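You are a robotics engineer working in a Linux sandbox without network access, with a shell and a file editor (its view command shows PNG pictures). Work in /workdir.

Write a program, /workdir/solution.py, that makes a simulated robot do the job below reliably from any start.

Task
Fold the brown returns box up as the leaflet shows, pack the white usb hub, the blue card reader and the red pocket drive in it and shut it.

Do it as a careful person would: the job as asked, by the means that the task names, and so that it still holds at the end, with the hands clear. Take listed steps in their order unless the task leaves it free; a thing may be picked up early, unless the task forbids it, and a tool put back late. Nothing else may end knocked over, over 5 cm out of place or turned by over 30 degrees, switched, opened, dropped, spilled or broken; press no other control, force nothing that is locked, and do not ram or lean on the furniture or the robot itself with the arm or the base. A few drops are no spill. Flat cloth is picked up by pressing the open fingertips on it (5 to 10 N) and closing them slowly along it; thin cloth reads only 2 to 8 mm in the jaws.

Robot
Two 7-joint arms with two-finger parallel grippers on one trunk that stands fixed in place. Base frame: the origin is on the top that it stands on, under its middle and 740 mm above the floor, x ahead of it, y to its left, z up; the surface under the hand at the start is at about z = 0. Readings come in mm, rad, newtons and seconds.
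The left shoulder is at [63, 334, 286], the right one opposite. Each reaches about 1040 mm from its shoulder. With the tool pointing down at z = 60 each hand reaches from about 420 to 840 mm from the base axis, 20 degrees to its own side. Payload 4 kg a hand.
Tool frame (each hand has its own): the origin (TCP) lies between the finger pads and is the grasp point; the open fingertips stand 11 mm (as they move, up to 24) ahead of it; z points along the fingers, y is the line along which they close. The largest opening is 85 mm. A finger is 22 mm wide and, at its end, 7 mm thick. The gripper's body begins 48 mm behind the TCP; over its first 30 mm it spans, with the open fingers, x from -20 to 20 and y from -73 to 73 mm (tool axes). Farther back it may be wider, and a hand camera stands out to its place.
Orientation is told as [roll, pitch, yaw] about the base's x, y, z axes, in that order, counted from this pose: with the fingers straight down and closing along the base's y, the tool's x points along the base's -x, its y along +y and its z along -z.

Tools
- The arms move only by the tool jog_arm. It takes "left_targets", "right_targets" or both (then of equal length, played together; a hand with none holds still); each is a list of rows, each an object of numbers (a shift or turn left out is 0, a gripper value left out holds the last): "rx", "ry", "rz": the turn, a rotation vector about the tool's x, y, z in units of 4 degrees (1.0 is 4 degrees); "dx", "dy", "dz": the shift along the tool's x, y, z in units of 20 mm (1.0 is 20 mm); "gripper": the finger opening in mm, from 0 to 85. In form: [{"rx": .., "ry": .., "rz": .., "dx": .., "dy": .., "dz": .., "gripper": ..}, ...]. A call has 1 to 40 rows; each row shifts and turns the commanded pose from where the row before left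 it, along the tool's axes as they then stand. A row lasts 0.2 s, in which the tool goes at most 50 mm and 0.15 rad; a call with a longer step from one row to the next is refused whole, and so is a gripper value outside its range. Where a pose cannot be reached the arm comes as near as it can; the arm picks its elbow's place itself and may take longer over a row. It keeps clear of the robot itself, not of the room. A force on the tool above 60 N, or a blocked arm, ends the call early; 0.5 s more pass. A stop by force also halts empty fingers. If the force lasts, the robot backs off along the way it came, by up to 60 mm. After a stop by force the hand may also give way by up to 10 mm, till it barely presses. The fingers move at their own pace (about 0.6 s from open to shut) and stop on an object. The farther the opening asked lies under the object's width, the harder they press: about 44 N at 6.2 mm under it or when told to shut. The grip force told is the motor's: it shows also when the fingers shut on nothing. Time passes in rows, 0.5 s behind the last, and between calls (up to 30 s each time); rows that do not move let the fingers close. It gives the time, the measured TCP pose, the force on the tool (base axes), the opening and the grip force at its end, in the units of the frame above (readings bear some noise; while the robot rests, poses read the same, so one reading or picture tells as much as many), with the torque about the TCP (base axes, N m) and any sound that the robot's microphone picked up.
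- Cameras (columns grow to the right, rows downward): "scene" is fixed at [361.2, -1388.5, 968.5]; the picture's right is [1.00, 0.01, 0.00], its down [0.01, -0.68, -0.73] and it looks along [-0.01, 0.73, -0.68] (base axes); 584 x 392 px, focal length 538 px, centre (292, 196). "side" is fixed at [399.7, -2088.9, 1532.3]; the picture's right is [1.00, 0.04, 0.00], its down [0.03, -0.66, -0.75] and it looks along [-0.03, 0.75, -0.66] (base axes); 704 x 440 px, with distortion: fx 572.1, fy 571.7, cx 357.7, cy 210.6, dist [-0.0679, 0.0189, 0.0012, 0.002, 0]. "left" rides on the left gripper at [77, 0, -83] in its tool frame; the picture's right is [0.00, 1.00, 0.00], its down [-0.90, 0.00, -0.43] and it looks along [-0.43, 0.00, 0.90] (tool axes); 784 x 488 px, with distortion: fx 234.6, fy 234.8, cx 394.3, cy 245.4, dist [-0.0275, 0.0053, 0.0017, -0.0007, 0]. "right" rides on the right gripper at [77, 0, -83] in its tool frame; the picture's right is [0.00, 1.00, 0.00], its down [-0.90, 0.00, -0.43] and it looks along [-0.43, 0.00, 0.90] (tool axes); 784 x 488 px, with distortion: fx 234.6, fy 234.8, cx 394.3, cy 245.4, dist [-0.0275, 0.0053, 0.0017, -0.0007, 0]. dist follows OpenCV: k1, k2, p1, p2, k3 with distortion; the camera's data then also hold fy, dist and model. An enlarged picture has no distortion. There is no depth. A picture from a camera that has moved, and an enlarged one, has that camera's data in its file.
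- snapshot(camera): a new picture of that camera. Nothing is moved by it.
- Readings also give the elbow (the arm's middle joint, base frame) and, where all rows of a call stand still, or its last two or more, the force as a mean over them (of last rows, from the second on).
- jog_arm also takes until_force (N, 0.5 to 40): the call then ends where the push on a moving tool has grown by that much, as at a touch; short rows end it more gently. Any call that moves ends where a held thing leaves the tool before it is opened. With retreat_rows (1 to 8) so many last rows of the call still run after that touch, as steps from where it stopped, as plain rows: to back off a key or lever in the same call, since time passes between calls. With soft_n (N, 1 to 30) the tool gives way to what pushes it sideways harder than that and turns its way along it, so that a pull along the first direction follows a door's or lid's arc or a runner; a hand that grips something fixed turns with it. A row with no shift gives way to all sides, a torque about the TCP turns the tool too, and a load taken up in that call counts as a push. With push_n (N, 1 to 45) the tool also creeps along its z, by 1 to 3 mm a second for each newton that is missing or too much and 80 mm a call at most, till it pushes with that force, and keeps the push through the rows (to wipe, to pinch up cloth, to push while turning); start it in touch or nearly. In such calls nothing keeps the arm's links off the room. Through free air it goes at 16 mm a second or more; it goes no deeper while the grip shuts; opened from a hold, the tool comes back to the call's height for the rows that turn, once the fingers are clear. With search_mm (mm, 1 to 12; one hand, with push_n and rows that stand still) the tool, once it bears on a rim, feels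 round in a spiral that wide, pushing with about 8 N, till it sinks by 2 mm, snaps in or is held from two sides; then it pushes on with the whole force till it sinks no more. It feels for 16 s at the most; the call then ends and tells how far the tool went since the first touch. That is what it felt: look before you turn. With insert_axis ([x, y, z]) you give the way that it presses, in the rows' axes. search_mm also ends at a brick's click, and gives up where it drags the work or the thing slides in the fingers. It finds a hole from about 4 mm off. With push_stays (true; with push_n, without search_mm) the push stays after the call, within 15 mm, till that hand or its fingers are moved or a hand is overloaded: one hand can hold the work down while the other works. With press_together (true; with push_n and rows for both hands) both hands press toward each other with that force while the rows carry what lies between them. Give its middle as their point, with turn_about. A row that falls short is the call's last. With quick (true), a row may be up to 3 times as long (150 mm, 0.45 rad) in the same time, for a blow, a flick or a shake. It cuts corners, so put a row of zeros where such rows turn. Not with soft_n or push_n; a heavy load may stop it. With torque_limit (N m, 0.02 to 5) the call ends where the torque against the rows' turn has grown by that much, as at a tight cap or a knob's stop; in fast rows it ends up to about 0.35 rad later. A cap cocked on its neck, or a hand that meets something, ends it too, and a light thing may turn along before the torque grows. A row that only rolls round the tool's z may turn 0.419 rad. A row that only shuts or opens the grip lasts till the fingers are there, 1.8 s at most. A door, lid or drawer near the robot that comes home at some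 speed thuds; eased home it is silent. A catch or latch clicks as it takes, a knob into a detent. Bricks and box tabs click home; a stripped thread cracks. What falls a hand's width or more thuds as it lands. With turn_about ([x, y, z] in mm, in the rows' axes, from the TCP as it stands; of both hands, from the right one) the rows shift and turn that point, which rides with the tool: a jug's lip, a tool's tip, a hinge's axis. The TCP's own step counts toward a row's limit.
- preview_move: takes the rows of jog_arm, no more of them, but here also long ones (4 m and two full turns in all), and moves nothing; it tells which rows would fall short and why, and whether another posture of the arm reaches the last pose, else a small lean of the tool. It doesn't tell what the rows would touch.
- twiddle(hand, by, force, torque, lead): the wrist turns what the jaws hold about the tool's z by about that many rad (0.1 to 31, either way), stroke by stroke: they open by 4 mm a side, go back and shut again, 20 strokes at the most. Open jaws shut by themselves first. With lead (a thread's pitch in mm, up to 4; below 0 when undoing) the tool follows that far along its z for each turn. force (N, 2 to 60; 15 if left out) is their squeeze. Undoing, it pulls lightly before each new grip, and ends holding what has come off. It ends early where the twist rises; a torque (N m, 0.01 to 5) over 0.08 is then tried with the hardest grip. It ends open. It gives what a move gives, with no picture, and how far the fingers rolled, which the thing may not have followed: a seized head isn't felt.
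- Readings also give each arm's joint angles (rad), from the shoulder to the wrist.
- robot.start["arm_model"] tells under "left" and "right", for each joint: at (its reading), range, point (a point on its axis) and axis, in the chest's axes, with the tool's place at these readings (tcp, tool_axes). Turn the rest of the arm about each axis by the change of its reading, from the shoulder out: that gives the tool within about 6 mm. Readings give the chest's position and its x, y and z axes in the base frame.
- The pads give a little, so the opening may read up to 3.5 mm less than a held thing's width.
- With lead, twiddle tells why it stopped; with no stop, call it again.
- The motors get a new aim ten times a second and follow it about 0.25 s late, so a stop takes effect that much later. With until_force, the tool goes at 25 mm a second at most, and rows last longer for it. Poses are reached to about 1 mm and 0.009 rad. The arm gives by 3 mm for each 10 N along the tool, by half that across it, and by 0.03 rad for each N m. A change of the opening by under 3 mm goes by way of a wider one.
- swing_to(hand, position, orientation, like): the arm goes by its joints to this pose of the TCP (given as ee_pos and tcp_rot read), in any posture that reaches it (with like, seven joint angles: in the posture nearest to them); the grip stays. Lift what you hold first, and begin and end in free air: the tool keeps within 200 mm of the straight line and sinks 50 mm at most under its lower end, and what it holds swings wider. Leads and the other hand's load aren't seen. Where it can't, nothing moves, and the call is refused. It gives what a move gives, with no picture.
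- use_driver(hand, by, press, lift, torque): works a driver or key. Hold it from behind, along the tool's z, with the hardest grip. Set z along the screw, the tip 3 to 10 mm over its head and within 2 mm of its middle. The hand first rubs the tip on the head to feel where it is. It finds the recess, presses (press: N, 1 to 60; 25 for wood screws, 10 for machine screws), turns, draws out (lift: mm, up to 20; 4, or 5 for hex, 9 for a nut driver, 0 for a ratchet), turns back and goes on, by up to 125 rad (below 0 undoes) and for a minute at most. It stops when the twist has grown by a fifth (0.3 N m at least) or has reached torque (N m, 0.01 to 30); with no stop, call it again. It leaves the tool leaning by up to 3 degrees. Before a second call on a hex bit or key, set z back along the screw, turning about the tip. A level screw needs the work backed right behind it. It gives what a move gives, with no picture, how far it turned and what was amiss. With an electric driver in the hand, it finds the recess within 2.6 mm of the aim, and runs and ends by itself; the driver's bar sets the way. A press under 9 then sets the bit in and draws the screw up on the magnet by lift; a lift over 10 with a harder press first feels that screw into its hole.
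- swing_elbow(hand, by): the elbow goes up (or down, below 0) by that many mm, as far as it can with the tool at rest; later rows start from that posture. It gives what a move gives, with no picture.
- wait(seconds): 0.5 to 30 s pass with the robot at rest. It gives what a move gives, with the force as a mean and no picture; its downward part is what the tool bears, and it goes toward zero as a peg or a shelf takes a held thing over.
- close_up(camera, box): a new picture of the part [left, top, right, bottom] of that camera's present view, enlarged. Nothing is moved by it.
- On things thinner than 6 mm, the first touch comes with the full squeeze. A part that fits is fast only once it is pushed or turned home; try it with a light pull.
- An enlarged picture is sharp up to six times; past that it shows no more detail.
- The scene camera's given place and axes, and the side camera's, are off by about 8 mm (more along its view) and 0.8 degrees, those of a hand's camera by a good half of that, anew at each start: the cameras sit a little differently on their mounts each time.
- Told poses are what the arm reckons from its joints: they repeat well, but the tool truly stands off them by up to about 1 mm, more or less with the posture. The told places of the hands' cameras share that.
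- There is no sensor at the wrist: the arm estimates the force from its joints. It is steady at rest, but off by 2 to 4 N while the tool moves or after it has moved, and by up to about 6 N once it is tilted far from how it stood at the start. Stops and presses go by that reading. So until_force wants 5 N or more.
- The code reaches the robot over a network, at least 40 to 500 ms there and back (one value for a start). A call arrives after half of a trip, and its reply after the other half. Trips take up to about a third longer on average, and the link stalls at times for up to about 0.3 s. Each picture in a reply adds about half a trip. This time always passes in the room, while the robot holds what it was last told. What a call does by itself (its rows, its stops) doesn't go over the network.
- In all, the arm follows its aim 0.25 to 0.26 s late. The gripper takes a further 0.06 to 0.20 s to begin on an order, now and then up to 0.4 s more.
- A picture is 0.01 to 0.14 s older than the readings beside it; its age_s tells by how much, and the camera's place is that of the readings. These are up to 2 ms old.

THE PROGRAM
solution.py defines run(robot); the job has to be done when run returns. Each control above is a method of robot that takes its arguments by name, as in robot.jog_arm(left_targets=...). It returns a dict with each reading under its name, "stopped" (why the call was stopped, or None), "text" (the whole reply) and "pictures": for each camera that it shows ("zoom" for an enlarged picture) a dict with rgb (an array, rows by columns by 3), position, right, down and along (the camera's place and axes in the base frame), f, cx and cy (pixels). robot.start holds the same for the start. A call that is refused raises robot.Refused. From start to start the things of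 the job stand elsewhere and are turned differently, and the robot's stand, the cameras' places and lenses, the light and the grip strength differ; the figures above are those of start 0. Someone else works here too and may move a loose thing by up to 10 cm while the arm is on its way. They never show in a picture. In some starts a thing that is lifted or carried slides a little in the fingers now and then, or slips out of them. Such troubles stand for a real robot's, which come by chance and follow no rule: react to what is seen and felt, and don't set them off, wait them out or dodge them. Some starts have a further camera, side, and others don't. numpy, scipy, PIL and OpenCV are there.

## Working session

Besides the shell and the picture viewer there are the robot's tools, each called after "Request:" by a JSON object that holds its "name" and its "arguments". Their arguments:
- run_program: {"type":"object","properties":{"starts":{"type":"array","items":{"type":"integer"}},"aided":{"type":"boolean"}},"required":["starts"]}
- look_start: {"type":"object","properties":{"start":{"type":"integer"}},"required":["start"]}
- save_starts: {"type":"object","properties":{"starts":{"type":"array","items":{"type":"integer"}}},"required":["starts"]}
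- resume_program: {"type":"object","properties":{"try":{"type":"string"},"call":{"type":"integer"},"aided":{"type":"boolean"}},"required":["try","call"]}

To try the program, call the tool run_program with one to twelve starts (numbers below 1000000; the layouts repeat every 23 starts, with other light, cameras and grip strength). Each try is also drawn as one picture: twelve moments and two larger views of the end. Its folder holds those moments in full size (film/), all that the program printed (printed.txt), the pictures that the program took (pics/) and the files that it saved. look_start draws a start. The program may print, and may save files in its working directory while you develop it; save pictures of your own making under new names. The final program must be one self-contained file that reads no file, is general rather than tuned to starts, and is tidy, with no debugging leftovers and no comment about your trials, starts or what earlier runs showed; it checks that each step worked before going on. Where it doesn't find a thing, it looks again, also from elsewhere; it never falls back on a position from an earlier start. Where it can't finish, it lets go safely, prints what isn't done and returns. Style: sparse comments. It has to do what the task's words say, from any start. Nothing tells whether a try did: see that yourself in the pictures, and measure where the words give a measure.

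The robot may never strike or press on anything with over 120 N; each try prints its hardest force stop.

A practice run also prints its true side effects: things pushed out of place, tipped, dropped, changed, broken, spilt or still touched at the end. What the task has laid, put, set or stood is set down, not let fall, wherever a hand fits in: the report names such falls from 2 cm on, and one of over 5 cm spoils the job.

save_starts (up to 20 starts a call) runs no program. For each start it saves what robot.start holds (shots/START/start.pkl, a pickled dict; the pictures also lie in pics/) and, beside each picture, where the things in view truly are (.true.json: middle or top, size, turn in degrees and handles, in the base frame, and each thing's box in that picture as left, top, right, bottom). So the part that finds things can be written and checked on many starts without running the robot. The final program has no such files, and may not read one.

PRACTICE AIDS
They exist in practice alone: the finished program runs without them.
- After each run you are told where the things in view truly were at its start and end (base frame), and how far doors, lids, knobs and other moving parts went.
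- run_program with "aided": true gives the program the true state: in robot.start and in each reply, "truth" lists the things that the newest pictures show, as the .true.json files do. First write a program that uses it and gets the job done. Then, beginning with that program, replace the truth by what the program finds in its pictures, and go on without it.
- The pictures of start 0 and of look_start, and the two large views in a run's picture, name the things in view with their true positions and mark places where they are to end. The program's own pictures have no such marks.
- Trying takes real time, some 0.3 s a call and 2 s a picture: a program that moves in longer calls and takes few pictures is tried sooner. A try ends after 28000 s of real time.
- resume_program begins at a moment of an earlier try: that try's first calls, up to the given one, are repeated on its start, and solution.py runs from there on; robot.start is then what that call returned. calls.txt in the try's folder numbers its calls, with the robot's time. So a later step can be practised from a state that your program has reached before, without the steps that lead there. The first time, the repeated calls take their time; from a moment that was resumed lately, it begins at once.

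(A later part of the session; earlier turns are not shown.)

```bash
cd /workdir; cat src/a_geom.py src/b_arm.py src/c_blank.py; cat reg.py; cat dev.py
```

```text
import re
from contextlib import suppress
from functools import partial
from itertools import islice, product

import cv2
import numpy as np
from scipy.sparse import coo_matrix
from scipy.sparse.csgraph import dijkstra
from scipy.spatial import cKDTree
from scipy.spatial.transform import Rotation as Rot

HANDS = ('left', 'right')
EX, EY, EZ = np.eye(3)
TOOL_DOWN = np.diag([-1., 1., -1.])


class Failed(Exception):
    pass


def unit(v):
    v = np.asarray(v, float)
    return v / np.linalg.norm(v, axis=-1, keepdims=True)


def rigid(R, p):
    T = np.eye(4)
    T[:3, :3], T[:3, 3] = R, p
    return T


def shift(x=0., y=0., z=0.):
    return rigid(np.eye(3), (x, y, z))


def turn(axis, deg, about=(0., 0., 0.)):
    R = cv2.Rodrigues(unit(axis) * np.radians(deg))[0]
    return rigid(R, about - R @ np.asarray(about, float))


def flat(x, y, yaw):
    return shift(x, y) @ turn(EZ, yaw)


def raised(T, height):
    return shift(z=height) @ T


def yaw_of(T):
    return np.degrees(np.arctan2(T[1, 0], T[0, 0]))


def apply(T, P):
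    return np.asarray(P, float) @ T[:3, :3].T + T[:3, 3]


def inv(T):
    return rigid(T[:3, :3].T, -T[:3, :3].T @ T[:3, 3])


def tool(p, z, x):
    z = unit(z)
    x = unit(np.asarray(x, float) - z * (z @ np.asarray(x, float)))
    return rigid(np.stack([x, np.cross(z, x), z], 1), p)


def apart(A, B):
    return np.linalg.norm(B[:3, 3] - A[:3, 3]), Rot.from_matrix(A[:3, :3].T @ B[:3, :3]).magnitude()


def between(A, B, n):
    spin = Rot.from_matrix(A[:3, :3].T @ B[:3, :3]).as_rotvec()
    return [rigid(A[:3, :3] @ cv2.Rodrigues(spin * t)[0], A[:3, 3] + (B[:3, 3] - A[:3, 3]) * t)
            for t in np.arange(1, n + 1) / n]


def tip(opening):
    """How far the fingertips stand ahead of the TCP."""
    return np.sqrt(57.5 ** 2 - (37 - (85.4 - opening) / 2) ** 2) - 33.3


def segment_distance(P, a, b):
    a, d = np.asarray(a, float), np.subtract(b, a)
    t = np.clip((P - a) @ d / (d @ d), 0, 1)
    return np.linalg.norm(P - a - t[..., None] * d, axis=-1)


def block_distance(P, frame, low, high):
    local = apply(inv(frame), P)
    return np.linalg.norm(local - np.clip(local, low, high), axis=-1)


def sphere_gap(A, r, B, s):
    """Least gap between each set of balls A (..., k, 3) and the balls B (n, 3)."""
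    far = np.sum(A * A, -1)[..., None] + np.sum(B * B, -1) - 2 * A @ B.T
    return (np.sqrt(np.maximum(far, 0)) - r[:, None] - s).min((-1, -2))


def other(hand):
    return HANDS[hand == 'left']


def hand_spheres(opening):
    """Rows of x, y, z, radius in the tool frame."""
    half, ahead = opening / 2, tip(opening)
    balls = [(0, 0, -70, 30), (0, 0, -110, 43), (0, 0, -150, 45), (0, 0, -195, 47), (0, 0, -240, 47),
             (85, 0, -97, 22), (55, 0, -108, 14), (-45, 0, -105, 30), (56, -24, -168, 26), (56, 24, -168, 26)]
    for s in (-1, 1):
        balls += [(0, s * (half + 4), ahead - 13, 12), (0, s * (half + 12), ahead - 40, 19),
                  (0, s * (34 + .22 * opening), -48, 23)]
    return np.array(balls, float)


def placed_spheres(poses, opening):
    balls = hand_spheres(opening)
    return balls[:, :3] @ poses[..., :3, :3].swapaxes(-1, -2) + poses[..., None, :3, 3], balls[:, 3]


class Arm:
    LINKS = [(1, 3, t, 50) for t in (0, .17, .34, .5, .67, .84, 1)] + \
            [(3, 5, t, 47) for t in (.2, .4, .6, .8, 1)] + [(0, 1, t, 48) for t in (-1.1, -.6, 0, .5)]

    def __init__(self, model, chest):
        self.at = np.array(model['at'])
        self.low, self.high = np.array(model['range']).T
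        self.points = np.array(model['point'] + [model['tcp']]) + chest
        self.axes = unit(model['axis'])
        self.tool_axes = Rot.from_matrix(np.array(model['tool_axes']).T).as_matrix()
        self.skew = np.array([np.cross(np.eye(3), a) for a in self.axes])
        self.skew2 = self.skew @ self.skew
        self.base = self.points[0] * (1, 1, 0)

    def forward(self, q):
        d = (q - self.at)[..., None, None]
        E = np.eye(3) + np.sin(d) * self.skew + (1 - np.cos(d)) * self.skew2
        P, A, R = np.empty((len(q), 8, 3)), np.empty((len(q), 7, 3)), np.eye(3)
        P[:, 0] = self.points[0]
        for i in range(7):
            A[:, i] = R @ self.axes[i]
            R = R @ E[:, i]
            P[:, i + 1] = P[:, i] + R @ (self.points[i + 1] - self.points[i])
        return P, A, R @ self.tool_axes

    def pose(self, q):
        P, _, R = self.forward(q[None])
        return rigid(R[0], P[0, 7])

    def inverse(self, q, T, steps):
        """Least joint motion to the poses T, as the arm's own control does it; the last joint is left free."""
        q, miss, live = q.copy(), np.zeros(len(q)), np.arange(len(q))
        low, high = np.append(self.low[:6] + .08, -99), np.append(self.high[:6] - .08, 99)
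        for _ in range(steps):
            P, A, R = self.forward(q[live])
            e = np.hstack([(T[live, :3, 3] - P[:, 7]) / 300,
                           Rot.from_matrix(T[live, :3, :3] @ R.transpose(0, 2, 1)).as_rotvec()])
            miss[live] = np.linalg.norm(e, axis=1)
            go = miss[live] > 3e-3
            live, P, A, e = live[go], P[go], A[go], e[go]
            if not len(live):
                break
            e /= np.maximum(1, miss[live] / .6)[:, None]
            J = np.concatenate([np.cross(A, P[:, 7:] - P[:, :7]) / 300, A], 2)
            dq = J @ np.linalg.solve(J.transpose(0, 2, 1) @ J + 2e-3 * np.eye(6), e[..., None])
            q[live] = np.clip(q[live] + dq[..., 0], low, high)
        return q, miss

    def seed(self, T, swivel):
        wrist = T[:, :3, 3] - 310 * T[:, :3, 2] - self.base
        sense = self.axes[0, 2]
        q = np.tile([0, .6, 0, 1.4, 0, 1.1, 0], (len(T), 1))
        q[:, 0] = sense * (np.arctan2(wrist[:, 1], wrist[:, 0]) + swivel * .7)
        q[:, 2], q[:, 4] = -sense * swivel, sense * swivel * .5
        for _ in range(2):
            _, A, R = self.forward(q)
            x, want = R[:, :, 0], T[:, :3, 0]
            q[:, 6] += np.arctan2(np.sum(np.cross(x, want) * A[:, 6], 1), np.sum(x * want, 1))
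        return q

    def follow(self, paths, swivel=0., start=None):
        """Joint angles along paths (n, steps, 4, 4), and the room that each leaves to the joints' ends."""
        q = self.seed(paths[:, 0], swivel) if start is None else np.tile(start, (len(paths), 1))
        Q, alive = np.zeros(paths.shape[:2] + (7,)), np.ones(len(paths), bool)
        for i in range(paths.shape[1]):
            if alive.any():
                q[alive], miss = self.inverse(q[alive], paths[alive, i], 8 if i else 25)
                alive[alive] = miss < .01
            Q[:, i] = q
        if start is None:
            Q[..., 6] -= np.round((Q[..., 6].max(1) + Q[..., 6].min(1)) / (4 * np.pi))[:, None] * 2 * np.pi
        room = np.minimum(Q - self.low - (0, 0, 0, .25, 0, 0, 0), self.high - Q).min((1, 2))
        return Q, np.where(alive, room, -9)

    def spheres(self, q, opening):
        """Centres (..., k, 3) and radii (k) of the balls that stand for the hand and the arm."""
        P, _, R = self.forward(q.reshape(-1, 7))
        balls = hand_spheres(opening)
        hand = P[:, 7:] + balls[:, :3] @ R.transpose(0, 2, 1)
        links = np.stack([P[:, a] + t * (P[:, b] - P[:, a]) for a, b, t, _ in self.LINKS], 1)
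        centres = np.concatenate([hand, links], 1)
        return centres.reshape(q.shape[:-1] + (-1, 3)), np.append(balls[:, 3], [l[3] for l in self.LINKS])


MAST = [((0, 0, 0), (0, 0, 50), 52), ((-100, 0, 85), (50, 0, 85), 42), ((0, 0, 100), (-130, 0, 700), 30),
        ((-110, -30, 730), (-110, 30, 730), 65)]


def leaflet_distance(P, frame):
    x, y, z = np.moveaxis(apply(inv(frame), P), -1, 0)
    across = np.stack([y, z], -1)
    side = np.minimum(segment_distance(across, (-97, 0), (60, 265)), segment_distance(across, (97, 0), (60, 265)))
    side = np.where((y < 97) & (z < (y + 97) * 1.69), 0, side)
    return np.hypot(np.maximum(np.abs(x) - 210, 0), side)


BOARD = 3.


def mirrored(points, s):
    return [(s * x, y) for x, y in points]


def symmetric(half):
    return half + mirrored(half[::-1], -1)


def make_panels():
    """name: parent, a point of the crease, the way outward, outline; all in the flat blank."""
    panels = {
        'base': (None, (0, 0), (0, 1), symmetric([(96.5, -81.5), (96.5, 81.5)])),
        'front': ('base', (0, -81.5), (0, -1), symmetric([(96.5, -81.5), (96.5, -134.5)])),
        'rim': ('front', (0, -134.5), (0, -1), symmetric([(96.5, -134.5), (96.5, -141.2)])),
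        'inner': ('rim', (0, -141.2), (0, -1), symmetric([(94, -141.2), (91.5, -193.2)])),
        'back': ('base', (0, 81.5), (0, 1), symmetric([(96.5, 81.5), (96.5, 134.6)])),
        'lid': ('back', (0, 134.6), (0, 1), symmetric([(92, 134.6), (92, 287.8)])),
        'flap': ('lid', (0, 287.8), (0, 1), symmetric([(87, 287.8), (76, 331.6)]))}
    for s in (-1, 1):
        panels['side', s] = ('base', (s * 96.5, 0), (s, 0),
                             mirrored([(96.5, -78), (150, -78), (150, 78), (96.5, 78)], s))
        panels['wing', s] = ('lid', (s * 92, 227), (s, 0),
                             mirrored([(92, 141), (100, 143), (110, 150), (119, 160), (128, 175), (137, 192), (137, 265),
                                       (92, 282.5)], s))
        for e in (-1, 1):
            panels['ear', s, e] = (('side', s), (s * 123, e * 78), (0, e),
                                   mirrored([(100, e * 78), (149, e * 78), (147.7, e * 119), (138.5, e * 138),
                                             (100.3, e * 138)], s))
    return panels


PANELS = make_panels()
FLAT = dict.fromkeys(PANELS, 0.)
BOUNDS = {name: ((*np.min(panel[3], 0), 0), (*np.max(panel[3], 0), BOARD)) for name, panel in PANELS.items()}


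def crease_turn(name, deg):
    _, point, out, _ = PANELS[name]
    return turn(np.cross((*out, 0), EZ), deg, (*point, BOARD / 2))


def panel_frame(name, folds):
    """Takes points of the flat blank to where that panel's points are with these folds."""
    if name == 'base':
        return np.eye(4)
    return panel_frame(PANELS[name][0], folds) @ crease_turn(name, folds.get(name, 0.))


def panel_gap(C, r, names, box, folds, fingers=False):
    """Least gap between a hand's balls (..., k, 3) and the panels; the fingers count only if asked for."""
    counted = r > (0 if fingers else 20)
    gap = np.full(C.shape[:-2], 99.)
    for name in names:
        distance = block_distance(C[..., counted, :], box @ panel_frame(name, folds), *BOUNDS[name])
        gap = np.minimum(gap, (distance - r[counted]).min(-1) + (-10 if fingers else 15))
    return gap


def outline_points(folds):
    """Points along the edges of all panels."""
    points = []
    for name, (*_, outline) in PANELS.items():
        for a, b in zip(outline, outline[1:] + outline[:1]):
            edge = np.linspace((*a, 0), (*b, 0), 1 + int(np.hypot(*np.subtract(a, b)) / 45), endpoint=False)
            points.append(apply(panel_frame(name, folds), edge))
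    return np.concatenate(points)


# length, width, height, and the item's place in the box
ITEMS = {'red pocket drive': (85, 50, 16, (-39, -6)), 'blue card reader': (70, 42, 17, (45, -6)),
         'white usb hub': (95, 32, 18, (0, 52))}


def footprint(name):
    length, width, *_ = ITEMS[name]
    return np.array([(x * length, y * width, 0) for x in (-.5, -.25, 0, .25, .5) for y in (-.5, 0, .5)])
import sys,multiprocessing as mp
from p3 import *
def one(run):
    x,S=seer(run); out=[]
    for s in S:
        if s['table'] is None or s['leaflet'] is None or s['box'] is None or not s['items'] or not ({'spot','overlook'}&set(s['why'])): continue
        x.box,x.folds,x.table,x.leaflet=s['box'],s['folds'],s['table'],s['leaflet']; x.mounts[s['hand']]=s['mount']; x.tints[s['hand']]=list(s['tint'])
        if s['folds']['lid']>30: continue
        x.box=true_box(s); x.folds=tfolds(s)
        v=view_of(x,s); v.over_table=v.covered(TABLE.slabs(numbers(x.table[0],*x.table[1]-15)))
        for n in ITEMS:
            if n not in s['truth']: continue
            T=fl(s['truth'][n]); p,sc=v.project(T[:3,3]+15*EZ)
            if not (sc>0 and (p>0).all() and (p<v.size).all()): continue
            g=T@flat(2,-2,2); x.items={n:g}; x.find_item(n,[v])
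            out.append((run,s['n'],n[:3],'spot' in s['why'] and sc>1.2,'lost' if n not in x.items else 'kept' if x.items[n] is g else 'seen',np.hypot(*err(x.items[n],s['truth'][n],180)[:2]) if n in x.items else 0))
    return out
if __name__=='__main__':
    runs=[os.path.basename(d) for d in sorted(glob.glob('runs/068_*'))]
    R=sum(mp.Pool(4).map(one,runs),[]); np.set_printoptions(precision=1,suppress=True)
    for n in ('red','blu','whi'):
        for close in (True,False):
            r=[a for a in R if a[2]==n and a[3]==close]; e=[a[5] for a in r if a[4]=='seen']
            print(n,'close' if close else 'far',{k:sum(a[4]==k for a in r) for k in ('seen','kept','lost')},np.percentile(e,[50,90,99,100]))
    print([(a[0][-3:],a[1],a[2],a[4],round(a[5])) for a in R if a[4]=='lost' or a[4]=='seen' and a[5]>7])
try: np
except NameError: import numpy as np

import pickle, base64, time, traceback
np.set_printoptions(precision=1,suppress=True,linewidth=200)
KEY={'front wall':'front','wall top':'rim','inner wall':'inner','back wall':'back','lid':'lid','lid flap':'flap'}
for _s,_n in((1,'right'),(-1,'left')):
    KEY[_n+' side']=('side',_s);KEY[_n+' lid wing']=('wing',_s);KEY[_n+' front ear']=('ear',_s,-1);KEY[_n+' back ear']=('ear',_s,1)
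def short(k): return k if isinstance(k,str) else k[0]+''.join('-+'[a>0] for a in k[1:])
def xyy(T): return '(%.0f %.0f %.1f)'%(T[0,3],T[1,3],yaw_of(T))
def fl(t,z=0): return shift(z=z)@flat(*t['centre'][:2],t['yaw'])
KEEP=('table','wall','leaflet','box','folds','items','asked','clicks','mounts','tints','expected','truth')
def terr(T,t,sym=360):
    d=numbers(T)-numbers(fl(t)); d[2]=(d[2]+sym/2)%sym-sym/2; return '[%.1f %.1f %.1f]'%tuple(d)
NAMES=[]
np.set_printoptions(legacy='1.25')
class Dev:
    truth=None; told={}; shots=[]; t0=time.time()
    def say(s,*a): print('#%d t%.0f r%.0f'%(s.robot._n-1,s.state['time'],time.time()-s.t0),*a,flush=True)
    def note(s,rep):
        super().note(rep); s.eat(rep)
        if 'as much as was asked' in (rep.get('stopped') or '') and 'heard' not in rep['text']: return rep
        ex=[l for l in rep.get('text','').split('\n') if 'heard' in l or 'reach' in l]
        if rep.get('stopped') or ex: s.say('  !',(rep.get('stopped') or '')[:90],' '.join(ex)[:200])
        return rep
    def attempt(s,hand,way,*a,**k):
        way=list(way); a0=s.aim[hand]; r=super().attempt(hand,way,*a,**k); d=apart(way[-1],s.pose(hand))
        if not r and 'push_n' not in k and d[0]>4 and np.linalg.norm(s.force(hand))<4: s.say('    drift %.1f mm %.1f deg'%(d[0],np.degrees(d[1])),'over %.0f mm %.0f deg'%(apart(a0,way[-1])[0],np.degrees(apart(a0,way[-1])[1])),traceback.extract_stack()[-3].name,s.joints(hand))
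        return r
    def eat(s,rep):
        if s.truth is None: s.truth={}
        t=rep.get('truth')
        if t:
            for a in (t['things'] if isinstance(t,dict) else t): s.truth[a['name'].replace('brown returns box ','')]=a
    def true_box(s): return fl(s.truth['brown returns box'])
    def true_folds(s): return {KEY.get(k,k):v['now'] for k,v in s.truth.items() if 'now' in v}
    def news(s):
        if 'brown returns box' not in s.truth: return ''
        new={k:v for k,v in s.true_folds().items() if abs(v-s.told.get(k,0))>1.5}; s.told={**s.told,**new}
        return 'true '+xyy(s.true_box())+' '+' '.join('%s=%.0f'%(short(k),v) for k,v in new.items())
    def e(s,T,name='brown returns box'): return 'err'+terr(T,s.truth[name],180 if name in ITEMS else 360) if name in s.truth else xyy(T)
    def shoot(s,hand):
        v=super().shoot(hand); v.n=s.robot._n-1
        s.shots.append(dict(n=s.robot._n-1,hand=hand,state={k:x for k,x in s.state.items() if k.startswith(HANDS)},truth=dict(s.truth),
                            box=s.box,folds=dict(s.folds),items=dict(s.items),mount=s.mounts[hand].copy(),tint=list(s.tints[hand]),table=s.table,leaflet=s.leaflet,
                            why=[f.name for f in traceback.extract_stack()[-8:-1]]))
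        pickle.dump((s.robot.start['arm_model'],s.shots),open('shots.pkl','wb'))
        s.lastview=v
        return v
    def trace(s,tag,h,*a):
        a=[round(float(x),1) if isinstance(x,float) else x for x in a]
        if h is None: return s.say(tag,*a)
        if PEEK and s.truth.get('brown returns box'): s.note(s.robot.snapshot(camera='scene'))
        I=inv(s.box); T=I@s.pose(h); tp=apply(T,(0,0,tip(s.opening(h))))
        s.say('   ',tag,*a,h[0],'tip',tp,'F',I[:3,:3]@s.force(h),'op',s.opening(h),s.news() if PEEK else '')
    def bring(s,steps,places):
        k=NAMES.index(steps[0].name); s.say('== step',k,short(steps[0].name),'place',xyy(places[0]))
        if k==getattr(s,'stop',None): raise SystemExit
        pickle.dump((k,places,{a:getattr(s,a) for a in KEEP if hasattr(s,a)}),open('state_%d.pkl'%(s.robot._n-1),'wb'))
        return super().bring(steps,places)
    def calibrate(s,scales):
        if max(s.folds.values())>20: return True
        s.say('calibrate: box',s.e(s.box),'wall',s.wall,'leaflet',s.e(s.leaflet,'box leaflet'))
        v=super().calibrate(scales); s.say('calibrated',len(v),s.e(s.box),*s.mounts.values()); return v
    def survey(s):
        super().survey()
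        s.say('surveyed table',xyy(s.table[0]),s.table[1],'wall',s.wall,'leaflet',s.e(s.leaflet,'box leaflet'),*[s.e(T,n) for n,T in s.items.items()])
    def overlook(s):
        f0=dict(s.folds); ex=dict(s.expected); super().overlook(); tf=s.true_folds()
        off=['%s %.0f/%.0f'%(short(k),v,tf.get(k,np.nan)) for k,v in s.folds.items() if k in ex or abs(v-tf.get(k,v))>6 or (not tf and abs(v-f0[k])>3)]
        s.say('  look',s.e(s.box),BOX.verdict([s.lastview],s.box_numbers()),*off,'|',s.news())
    def glance(s,hand):
        try: T=super().glance(hand); s.say('  glance',hand[0],s.e(T),'held',s.e(s.box),BOX.verdict([s.lastview],s.box_numbers(),5)); return T
        except Failed: s.say('  glance NO',hand[0],'held',s.e(s.box),BOX.verdict([s.lastview],s.box_numbers(),5)); raise
    def spot(s,name,hand):
        r=super().spot(name,hand); s.say('  spot',name.split()[0],r,s.e(s.items[name],name),SHAPES[name].verdict([s.lastview],numbers(s.items[name],0))); return r
    def hunt(s):
        lost=[n for n in ITEMS if n not in s.items]
        if lost: s.say('  hunt',lost)
        super().hunt()
        if lost: s.say('  hunted',*[s.e(s.items[n],n) for n in lost])
def dev_run(robot,cls):
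    x=cls(robot); x.eat(robot.start); steps=leaflet_steps(); NAMES[:]=[f.name for f in steps]
    try:
        if RESUME:
            k,places,d=pickle.loads(base64.b64decode(RESUME[min(RESUME,key=lambda t:abs(t-robot.start['time']))])); x.__dict__.update(d); x.earlier=x.folds; steps=steps[k:]; x.eat(robot.start)
            if 'exp' in globals(): return exp(x,steps,places)
        else:
            x.survey(); places=x.plan(steps); x.say('plan',*[xyy(p) for p,q in zip(places,[None]+places) if p is not q])
        x.stop=STOP and NAMES.index(steps[0].name)+STOP; x.work(steps,places); x.say('DONE')
    except Failed as e: x.say('FAILED',e); x.retreat()
    except SystemExit: x.say('STOP')
    x.say('memory',__import__('resource').getrusage(0).ru_maxrss//1000,'cpu %.0f'%time.process_time())
```

```bash
cd /workdir; cat src/d_cell.py src/f_plan.py
```

```text
SAFE = 25
NOWHERE = np.full((1, 3), 1e4)


class Cell:
    """The robot, with what is known of the room around it."""

    def __init__(self, robot):
        self.robot = robot
        self.state = dict(robot.start)
        self.arms = {h: Arm(robot.start['arm_model'][h], robot.start['chest position']) for h in HANDS}
        self.aim = {h: self.pose(h) for h in HANDS}
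        self.asked = dict.fromkeys(HANDS, 85)
        self.table = self.wall = self.leaflet = self.box = None
        self.folds, self.items = dict(FLAT), {}
        self.clicks = 0
        self.shunned = []

    def note(self, reply):
        self.state.update(reply)
        self.clicks += reply['text'].count('click')
        return reply

    def pose(self, hand):
        R = Rot.from_euler('xyz', self.state[hand + '_tcp_rot']).as_matrix() @ TOOL_DOWN
        return rigid(R, self.state[hand + '_ee_pos'])

    def joints(self, hand):
        return np.array(self.state[hand + '_joint angles'])

    def force(self, hand):
        return np.array(self.state[hand + '_ft_force'])

    def opening(self, hand):
        return self.state[hand + '_opening']

    def rows(self, hand, way):
        rows = []
        for a, b in zip([self.aim[hand]] + way, way):
            d = inv(a) @ b
            values = [*d[:3, 3] / 20, *np.degrees(Rot.from_matrix(d[:3, :3]).as_rotvec()) / 4]
            rows.append(dict(zip(('dx', 'dy', 'dz', 'rx', 'ry', 'rz'), map(float, values))))
        return rows

    def attempt(self, hand, way, opening=None, pace=(30, .12), holding=False, **options):
        """Takes the hand through the poses; tells why it stopped early, if it did."""
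        way, steps, grips = list(way), [], []
        for i, (a, b) in enumerate(zip([self.aim[hand]] + way, way)):
            length, angle = apart(a, b)
            part = between(a, b, max(1, int(np.ceil(max(length / pace[0], angle / pace[1])))))
            steps += part
            grips += [None if opening is None else float(np.resize(opening, len(way))[i])] * len(part)
        while steps:
            rows = self.rows(hand, steps[:40])
            for row, grip in zip(rows, grips):
                if grip is not None and grip != self.asked[hand] or grip is not None and row is rows[0]:
                    row['gripper'] = self.asked[hand] = grip
            reply = self.note(self.robot.jog_arm(**{hand + '_targets': rows}, **options))
            stopped = reply['stopped'] or ('out of reach' if 'out of reach' in reply['text'] else None)
            self.aim[hand] = self.pose(hand) if stopped or holding or 'push_n' in options else steps[len(rows) - 1]
            if stopped and (holding or 'left the tool' not in stopped):
                return stopped
            if stopped:
                done = max(0, int(re.search(r'row (\d+)', stopped + ' row 2').group(1)) - 1)
                return self.attempt(hand, steps[done:], None if opening is None else grips[done:], pace, **options)
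            steps, grips = steps[40:], grips[40:]

    def move(self, hand, way, *args, **options):
        stopped = self.attempt(hand, way, *args, **options)
        if stopped:
            raise Failed('the %s hand was stopped: %s' % (hand, stopped[:80]))

    def grip(self, hand, opening):
        if opening != self.asked[hand]:
            self.move(hand, [self.aim[hand]], opening)
        return self.opening(hand)

    def wait(self, seconds):
        self.note(self.robot.wait(seconds=float(seconds)))

    def touch(self, hand, T):
        """Comes down onto what lies under the pose; tells how much higher than expected it is."""
        self.move(hand, [raised(T, 25), raised(T, 5)])
        if not self.attempt(hand, [raised(T, -10)], pace=(1.5, .1), until_force=5):
            raise Failed('nothing felt under the %s hand' % hand)
        return self.pose(hand)[2, 3] - T[2, 3]

    def downward(self, hand):
        return (self.aim[hand][:3, :3].T @ -EZ).tolist()

    def press(self, hand, force, stays=True):
        return self.attempt(hand, [self.aim[hand]] * 8, push_n=force, push_stays=stays, insert_axis=self.downward(hand))

    def drag(self, hand, way, force):
        """Presses on what lies under the first pose and takes it along the others."""
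        self.touch(hand, way[0])
        self.press(hand, force, stays=False)
        self.move(hand, way[1:], pace=(10, .05), push_n=force, insert_axis=self.downward(hand))

    def give(self, hand):
        """The shift that makes up for how far the arm gives under its present load."""
        return shift(*self.aim[hand][:3, 3] - self.pose(hand)[:3, 3])

    def leave(self, hand, height=45):
        T = raised(self.pose(hand), height)
        self.move(hand, [T, T @ shift(z=-55)])

    def swing(self, hand, T, q):
        turned = Rot.from_matrix(T[:3, :3] @ TOOL_DOWN).as_euler('xyz')
        try:
            reply = self.note(self.robot.swing_to(hand=hand, position=T[:3, 3].tolist(), orientation=turned.tolist(),
                                                  like=q.tolist()))
        except self.robot.Refused:
            self.aim[hand] = self.pose(hand)
            return self.move(hand, [*map(self.arms[hand].pose, np.linspace(self.joints(hand), q, 9)[1:-1]), T])
        self.aim[hand] = self.pose(hand) if reply['stopped'] else T
        if reply['stopped']:
            raise Failed('the %s arm was stopped on its way' % hand)

    def table_gap(self, P):
        frame, half = self.table
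        return (half - np.abs(apply(inv(frame), P)[..., :2])).min(-1)

    def room_gap(self, hand, C, r):
        """Least gap between an arm's balls and the table, what may stand beyond it, the wall, the leaflet and the
        robot's own stand."""
        C, r = C[..., :-4, :], r[:-4]
        own, second = self.arms[hand].base, self.arms[other(hand)].base
        gaps = [segment_distance(C, a, b) - r - size for a, b, size in MAST + [(second, second + 290 * EZ, 57)]]
        gaps += [segment_distance(C[..., :16, :], own, own + 290 * EZ) - r[:16] - 60, (C[..., 2] - r + 15)[..., r > 20]]
        if self.leaflet is not None:
            gaps += [leaflet_distance(C, self.leaflet) - r, self.wall[1] - C[..., :2] @ self.wall[0] - r,
                     np.maximum(self.table_gap(C) + 250, C[..., 2] - 260) - r]
        return np.min([gap.min(-1) for gap in gaps], 0)

    def balls(self, hand):
        return self.arms[hand].spheres(self.joints(hand), self.opening(hand))

    def mutual(self, hand, Q, opening):
        return sphere_gap(*self.arms[hand].spheres(Q, opening), *self.balls(other(hand)))

    def free_space(self, hand, Q):
        """Least gap between the arm at the joint angles Q and everything else."""
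        C, r = self.arms[hand].spheres(Q, self.opening(hand))
        gaps = [self.room_gap(hand, C, r), self.mutual(hand, Q, self.opening(hand)) - 8, (C[..., :16, 2] - r[:16]).min(-1) - 25]
        if self.box is not None:
            gaps.append(panel_gap(C[..., :16, :], r[:16], PANELS, self.box, self.folds, fingers=True))
        return np.min(gaps, 0)

    def rate(self, hand, ways, opening, panels=(), swivels=(0, -.6, .6)):
        """Joint angles and margin in mm for each way, once for each place of the elbow."""
        paths = np.concatenate([ways] * len(swivels))
        Q, room = self.arms[hand].follow(paths, np.repeat(swivels, len(ways)))
        margin = np.minimum(room * 150, 35)
        good = margin > 0
        if good.any():
            C, r = self.arms[hand].spheres(Q[good], opening)
            gap = np.minimum(self.room_gap(hand, C, r), panel_gap(C[..., :16, :], r[:16], panels, self.box, self.folds))
            margin[good] = np.minimum(margin[good], gap.min(1))
        margin -= np.repeat(np.abs(swivels), len(ways)) * 3
        for q in (q for whose, q in self.shunned if whose == hand):
            margin = np.where(np.abs(Q[:, 0] - q)[:, :6].max(1) < .4, np.minimum(margin, 3.5), margin)
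        return Q, margin

    def can_swing(self, hand, a, b):
        """Whether the way by the joints from a to b is free, or at least nowhere tighter than at its ends."""
        length = np.abs(b - a)[:6].max() + np.abs(b - a)[6] / 4
        t = np.linspace(0, 1, 4 + int(length / .07))
        Q = a + (b - a) * t[:, None]
        tcp = self.arms[hand].forward(Q)[0][:, 7]
        if tcp[:, 2].min() < min(tcp[0, 2], tcp[-1, 2]) - 35 or segment_distance(tcp, tcp[0], tcp[-1] + 1e-3).max() > 150:
            return False
        gap = self.free_space(hand, Q)
        needed = np.minimum(SAFE, np.minimum(gap[0] + 40 * length * t, gap[-1] + 40 * length * (1 - t)))
        return bool((gap > needed - 3).all())

    def route(self, hand, a, b):
        """Postures between a and b, from two trees that grow toward each other; None if none are found."""
        if self.can_swing(hand, a, b):
            return []
        arm, rng = self.arms[hand], np.random.default_rng(1)
        trees, needed = [[[a]], [[b]]], np.clip(self.free_space(hand, np.array([a, b])).min() - 12, 15, SAFE + 10)
        for i in range(900):
            mine, theirs = trees[i % 2], trees[1 - i % 2]
            branch = mine[rng.integers(len(mine)) * (rng.random() < .7)]
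            q = branch[-1] + ((b, a)[i % 2] - branch[-1]) * rng.uniform(0, .7, 7) * rng.integers(2)
            q = q + rng.normal(0, rng.uniform(0, .1 + i / 2500), 7)
            aside = shift(*rng.normal(0, 25 + i / 10, 2), 200 * rng.random() ** 1.5)
            Q, room = arm.follow((aside @ arm.pose(q))[None, None], start=q)
            q = Q[0, 0]
            if room[0] < .08 or self.free_space(hand, Q[0])[0] < needed or not self.can_swing(hand, branch[-1], q):
                continue
            mine.append(branch + [q])
            for rest in sorted(theirs, key=lambda r: np.abs(r[-1] - q).max() + len(r) / 3)[:3]:
                if self.can_swing(hand, q, rest[-1]):
                    way = (mine[-1] + rest[::-1])[::-1 if i % 2 else 1]
                    for k in range(len(way) - 2, 0, -1):
                        if self.can_swing(hand, way[k - 1], way[k + 1]):
                            del way[k]
                    return way[1:-1]

    def travel(self, hand, T, q, alone=False):
        """Goes to the pose T in the posture q by a free way, for which the other arm may have to draw back."""
        vias = self.route(hand, self.joints(hand), q)
        if vias is None and not alone:
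            self.make_way(other(hand), np.linspace(self.joints(hand), q, 8), 150, alone=True)
            vias = self.route(hand, self.joints(hand), q)
        if vias is None or self.mutual(hand, q, self.opening(hand)) < 5:
            self.shunned.append((hand, q))
            raise Failed('no free way for the %s hand' % hand)
        for via in vias:
            self.swing(hand, self.arms[hand].pose(via), via)
        self.swing(hand, T, q)

    def make_way(self, hand, postures, wanted=50, points=NOWHERE, alone=False):
        """Takes the hand to a near place that is clear of these postures of the other arm, and of these points."""
        arm, now = self.arms[hand], self.joints(hand)
        D, s = self.arms[other(hand)].spheres(np.array(postures), 85)

        def clearance(q):
            C, r = arm.spheres(q, 85)
            return np.min([(cKDTree(points).query(C)[0] - r).min(-1), *(sphere_gap(C, r, balls, s) for balls in D)], 0)

        if clearance(now) > wanted * .6:
            return
        Q = np.array([(now[0] + swing, lean, 0, bend, 0, min(np.pi - lean - bend, 1.8), now[6])
                      for swing in np.arange(-3, 3.1, .25) for lean in (-.4, -.1, .2, .5) for bend in (1, 1.35, 1.7, 2.05)])
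        gap = np.minimum(clearance(Q), wanted)
        safe = np.minimum(self.free_space(hand, Q), 200 * np.minimum(Q - arm.low, arm.high - Q)[:, 0])
        merit = np.where(safe > 15, gap + np.minimum(safe, 60) - 12 * np.abs(Q - now).max(1), -1e3)
        order = np.argsort(-merit)
        if merit.max() < -999:
            raise Failed('the %s hand cannot make way' % hand)
        best = next((i for i in order[merit[order] > merit.max() - (60 if alone else 20)][:60]
                     if self.can_swing(hand, now, Q[i])), order[0])
        self.travel(hand, arm.pose(Q[best]), Q[best], alone)

    def travel_both(self, goals):
        first = max(HANDS, key=lambda h: self.mutual(h, goals[h][1], self.opening(h)))
        self.make_way(other(first), [goals[first][1]], 30)
        self.travel(first, *goals[first])
        self.travel(other(first), *goals[other(first)])
        if apart(self.aim[first], goals[first][0])[0] > 1:
            self.travel(first, *goals[first], alone=True)

    def choose(self, ways, opening, panels=(), costs=0., hands=HANDS):
        """The best of the ways for one hand: its merit, the hand, the way's number and the joint angles along it."""
        best = None
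        for hand in hands:
            Q, margin = self.rate(hand, ways, opening, panels)
            merit = margin - 2 * np.abs(Q[:, 0] - self.joints(hand)).max(1) - np.resize(costs, len(Q))
            merit -= np.clip(30 - self.mutual(hand, Q[:, 0], opening), 0, 60) / 5
            i = np.argmax(np.where(margin > 3, merit, -np.inf))
            if margin[i] > 3 and (best is None or merit[i] > best[0]):
                best = merit[i], hand, i % len(ways), Q[i]
        return best

    def begin(self, hand, T, Q, opening, points=NOWHERE):
        """Clears the way Q of the other arm and goes to its first pose T."""
        self.make_way(other(hand), Q, points=points)
        self.grip(hand, opening)
        self.travel(hand, T, Q[0])


MIDDLE = np.array([0., 60., 0.])


def placed(frames, points):
    return points @ frames[..., :3, :3].swapaxes(-1, -2) + frames[..., None, :3, 3]


class Planner(Cell):
    """Finds where the box has to lie for the hands to get at it, and how it gets there."""

    def team(self, fold, box, enough=99):
        """Best choice for a fold: margin, working hand, variant, its joint angles, the hold and its joint angles."""
        top, best = -99, (-99,)
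        for hand in HANDS:
            Q, margin = self.rate(hand, box @ fold.ways, fold.opening)
            some = np.argsort(np.resize(fold.costs, len(Q)) - margin)[:8]
            some = some[margin[some] > 0]
            if not len(some):
                continue
            variant, (A, r) = some % len(fold.ways), self.arms[hand].spheres(Q[some], fold.opening)
            bound = np.minimum(margin[some, None], fold.pairs[variant])
            price = fold.costs[variant, None] + fold.hold_costs
            order = np.argsort(-(bound - price).max(0, initial=-99), kind='stable')
            for batch in np.array_split(order, 1 + len(order) // 40):
                if best[0] > enough or (bound - price)[:, batch].max(initial=-99) <= top:
                    break
                H, room = self.rate(other(hand), box @ fold.holds[batch], fold.hold_opening)
                holds = np.resize(batch, len(H))
                least = np.minimum(bound[:, holds], room)
                hope = (least - price[:, holds]).max(0)
                for j in np.argsort(-hope)[:30]:
                    if hope[j] <= top or room[j] <= 0 or best[0] > enough:
                        break
                    B, s = self.arms[other(hand)].spheres(H[j], fold.hold_opening)
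                    gaps = [sphere_gap(A[:, ends], r, B[k], s).min(1) for ends, k in ((slice(None), -1), ([0, -1], 0), ([-2], -2))]
                    gap = np.minimum(least[:, j], np.min(gaps, 0) - 12)
                    merit = gap - price[:, holds[j]] - np.maximum(0, 12 - gap)
                    k = np.argmax(merit)
                    if merit[k] > top and gap[k] > 0:
                        top, best = merit[k], (gap[k], hand, variant[k], Q[some[k]], fold.holds[holds[j]], H[j])
        return best

    def stand_gap(self, P):
        gaps = [segment_distance(P, a, b) - size for a, b, size in MAST]
        return np.min(gaps + [np.linalg.norm(P[..., :2] - arm.base[:2], axis=-1) - 60 for arm in self.arms.values()], 0)

    def box_gap(self, boxes, points, overhang=0, slips_under=False):
        """Least gap between the box in these places and what is around it; flat card slips under the robot."""
        if boxes.ndim > 2 and len(boxes) > 500:
            return np.concatenate([self.box_gap(part, points, overhang, slips_under) for part in np.array_split(boxes, 200)])
        P = placed(boxes, points)
        stand = np.maximum(self.stand_gap(P), np.where(slips_under & (points[:, 2] < 2), 21, -99))
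        return np.min([leaflet_distance(P, self.leaflet), stand, self.wall[1] - P[..., :2] @ self.wall[0],
                       self.table_gap(P) + overhang], (0, -1))

    def distance(self, a, b):
        return np.linalg.norm(apply(a, MIDDLE) - apply(b, MIDDLE)) + 150 * apart(a, b)[1]

    def spread(self, start, folds):
        """Places all over the table, the last being the start; the cost of the way to each, and its forerunner."""
        frame, half = self.table
        axes = [np.arange(130 - h, h - 129, 20.) for h in half] + [np.arange(0, 360, 7.5)]
        grid = np.stack(np.meshgrid(*axes, indexing='ij'), -1)
        x, y, yaw = grid.reshape(-1, 3).T
        places = np.tile(np.eye(4), (len(x), 1, 1))
        places[:, :3, :3], places[:, 0, 3], places[:, 1, 3] = Rot.from_euler('z', yaw[:, None], True).as_matrix(), x, y
        places = np.concatenate([frame @ places @ shift(*-MIDDLE), [start]])
        points = outline_points(folds)
        gap = self.box_gap(places, points, 90, True)
        toll = 1 + (np.maximum(0, 32 - gap) / 10) ** 3
        index, edges = np.arange(len(x)).reshape(grid.shape[:3]), []
        for step in list(product((-1, 0, 1), repeat=3))[14:]:
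            inside = tuple(slice(max(0, -d), n - max(0, d)) for d, n in zip(step[:2], index.shape))
            a, b = index[inside].ravel(), np.roll(index, np.negative(step), (0, 1, 2))[inside].ravel()
            edges.append((a, b, 20 * np.linalg.norm(step) * np.maximum(toll[a], toll[b])))
        near = np.linalg.norm(placed(places[:-1], np.array([(0, -150, 0), (0, 280, 0)])) -
                              apply(start, [(0, -150, 0), (0, 280, 0)]), axis=-1).max(1)
        first = np.argsort(near)[:20]
        edges.append((first * 0 + len(x), first, 1 + near[first] * toll[first]))
        a, b, weight = map(np.concatenate, zip(*edges))
        return places, *dijkstra(coo_matrix((weight, (a, b)), (len(places),) * 2).tocsr(), False, len(x), True)

    def box_path(self, start, goal, folds):
        """A clear way for the box, in steps of 30 mm or less."""
        places, _, before = self.spread(start, folds)
        i = np.argmin(np.linalg.norm((places - goal)[:, :2] * (200, 200, 0, 1), axis=(1, 2)))
        path, points = [goal], outline_points(folds)
        while i >= 0:
            path.insert(0, places[i])
            i = before[i]
        gap = self.box_gap(np.array(path), points, 90, True)
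        way, i = [start], 0
        while i < len(path) - 1:
            for j in range(len(path) - 1, i, -1):
                steps = 1 + int(self.distance(path[i], path[j]) / 30)
                part = np.array(between(path[i] @ shift(*MIDDLE), path[j] @ shift(*MIDDLE), steps)) @ shift(*-MIDDLE)
                along = np.interp(np.linspace(i, j, steps + 1)[1:], range(len(gap)), gap)
                if (self.box_gap(part, points, 90, True) > np.minimum(along - 4, 28)).all():
                    break
            way, i = way + list(part), j
        return np.array(way)

    def with_detour(self, path):
        """Flat card turns under the fingers only while it is also drawn along."""
        points, direct = outline_points(self.folds), [path[0]] + between(path[0], path[:6][-1], 8)
        detours = [np.array([shift(*apply(turn(EZ, bearing), (60 - 15 * abs(i - 4)) * EX)) @ T for i, T in enumerate(direct)])
                   for bearing in range(0, 360, 30)]
        return np.concatenate([max(detours, key=lambda way: self.box_gap(way[1:-1], points, 90, True).min()), path[6:]])

    def place_for(self, steps, start):
        """A place near the start that suits many of the next steps, and their number."""
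        places, costs, _ = self.spread(start, steps[0].folds)
        some = np.nonzero(costs < 6000)[0]
        some = np.random.default_rng(0).permutation(some[self.box_gap(places[some], outline_points(steps[0].folds)) > 12])
        outlines, best = [outline_points(fold.folds) for fold in steps], (-np.inf,)

        def rating(i):
            least, result = 35, (-np.inf,)
            for count, (fold, points) in enumerate(zip(steps, outlines), 1):
                least = min(least, self.team(fold, places[i], 22)[0] if self.box_gap(places[i], points) > 12 else 0)
                if least < 4:
                    break
                result = max(result, (250 * count + np.interp(least, (4, 12, 22), (-900, 0, 300)) - costs[i] / 2, i, count))
            return result

        for begin in range(0, len(some), 350):
            best = max(best, *map(rating, some[begin:begin + 350]))
            if best[0] > -np.inf:
                break
        if best[0] == -np.inf:
            raise Failed('no place where the hands can fold the %s' % (steps[0].name,))
        tried = set(some[:begin + 350])
        while True:
            near = np.linalg.norm((places[some] - places[best[1]])[:, :2] * (150, 150, 0, 1), axis=(1, 2))
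            fresh = set(some[np.argsort(near)[:20]]) - tried
            if not fresh:
                return places[best[1]], best[2]
            best, tried = max(best, *map(rating, fresh)), tried | fresh

    def plan(self, steps):
        """The box's place for each step."""
        places = [self.box]
        while len(places) <= len(steps):
            place, count = self.place_for(steps[len(places) - 1:], places[-1])
            places += [place] * count
        return places[1:]
```

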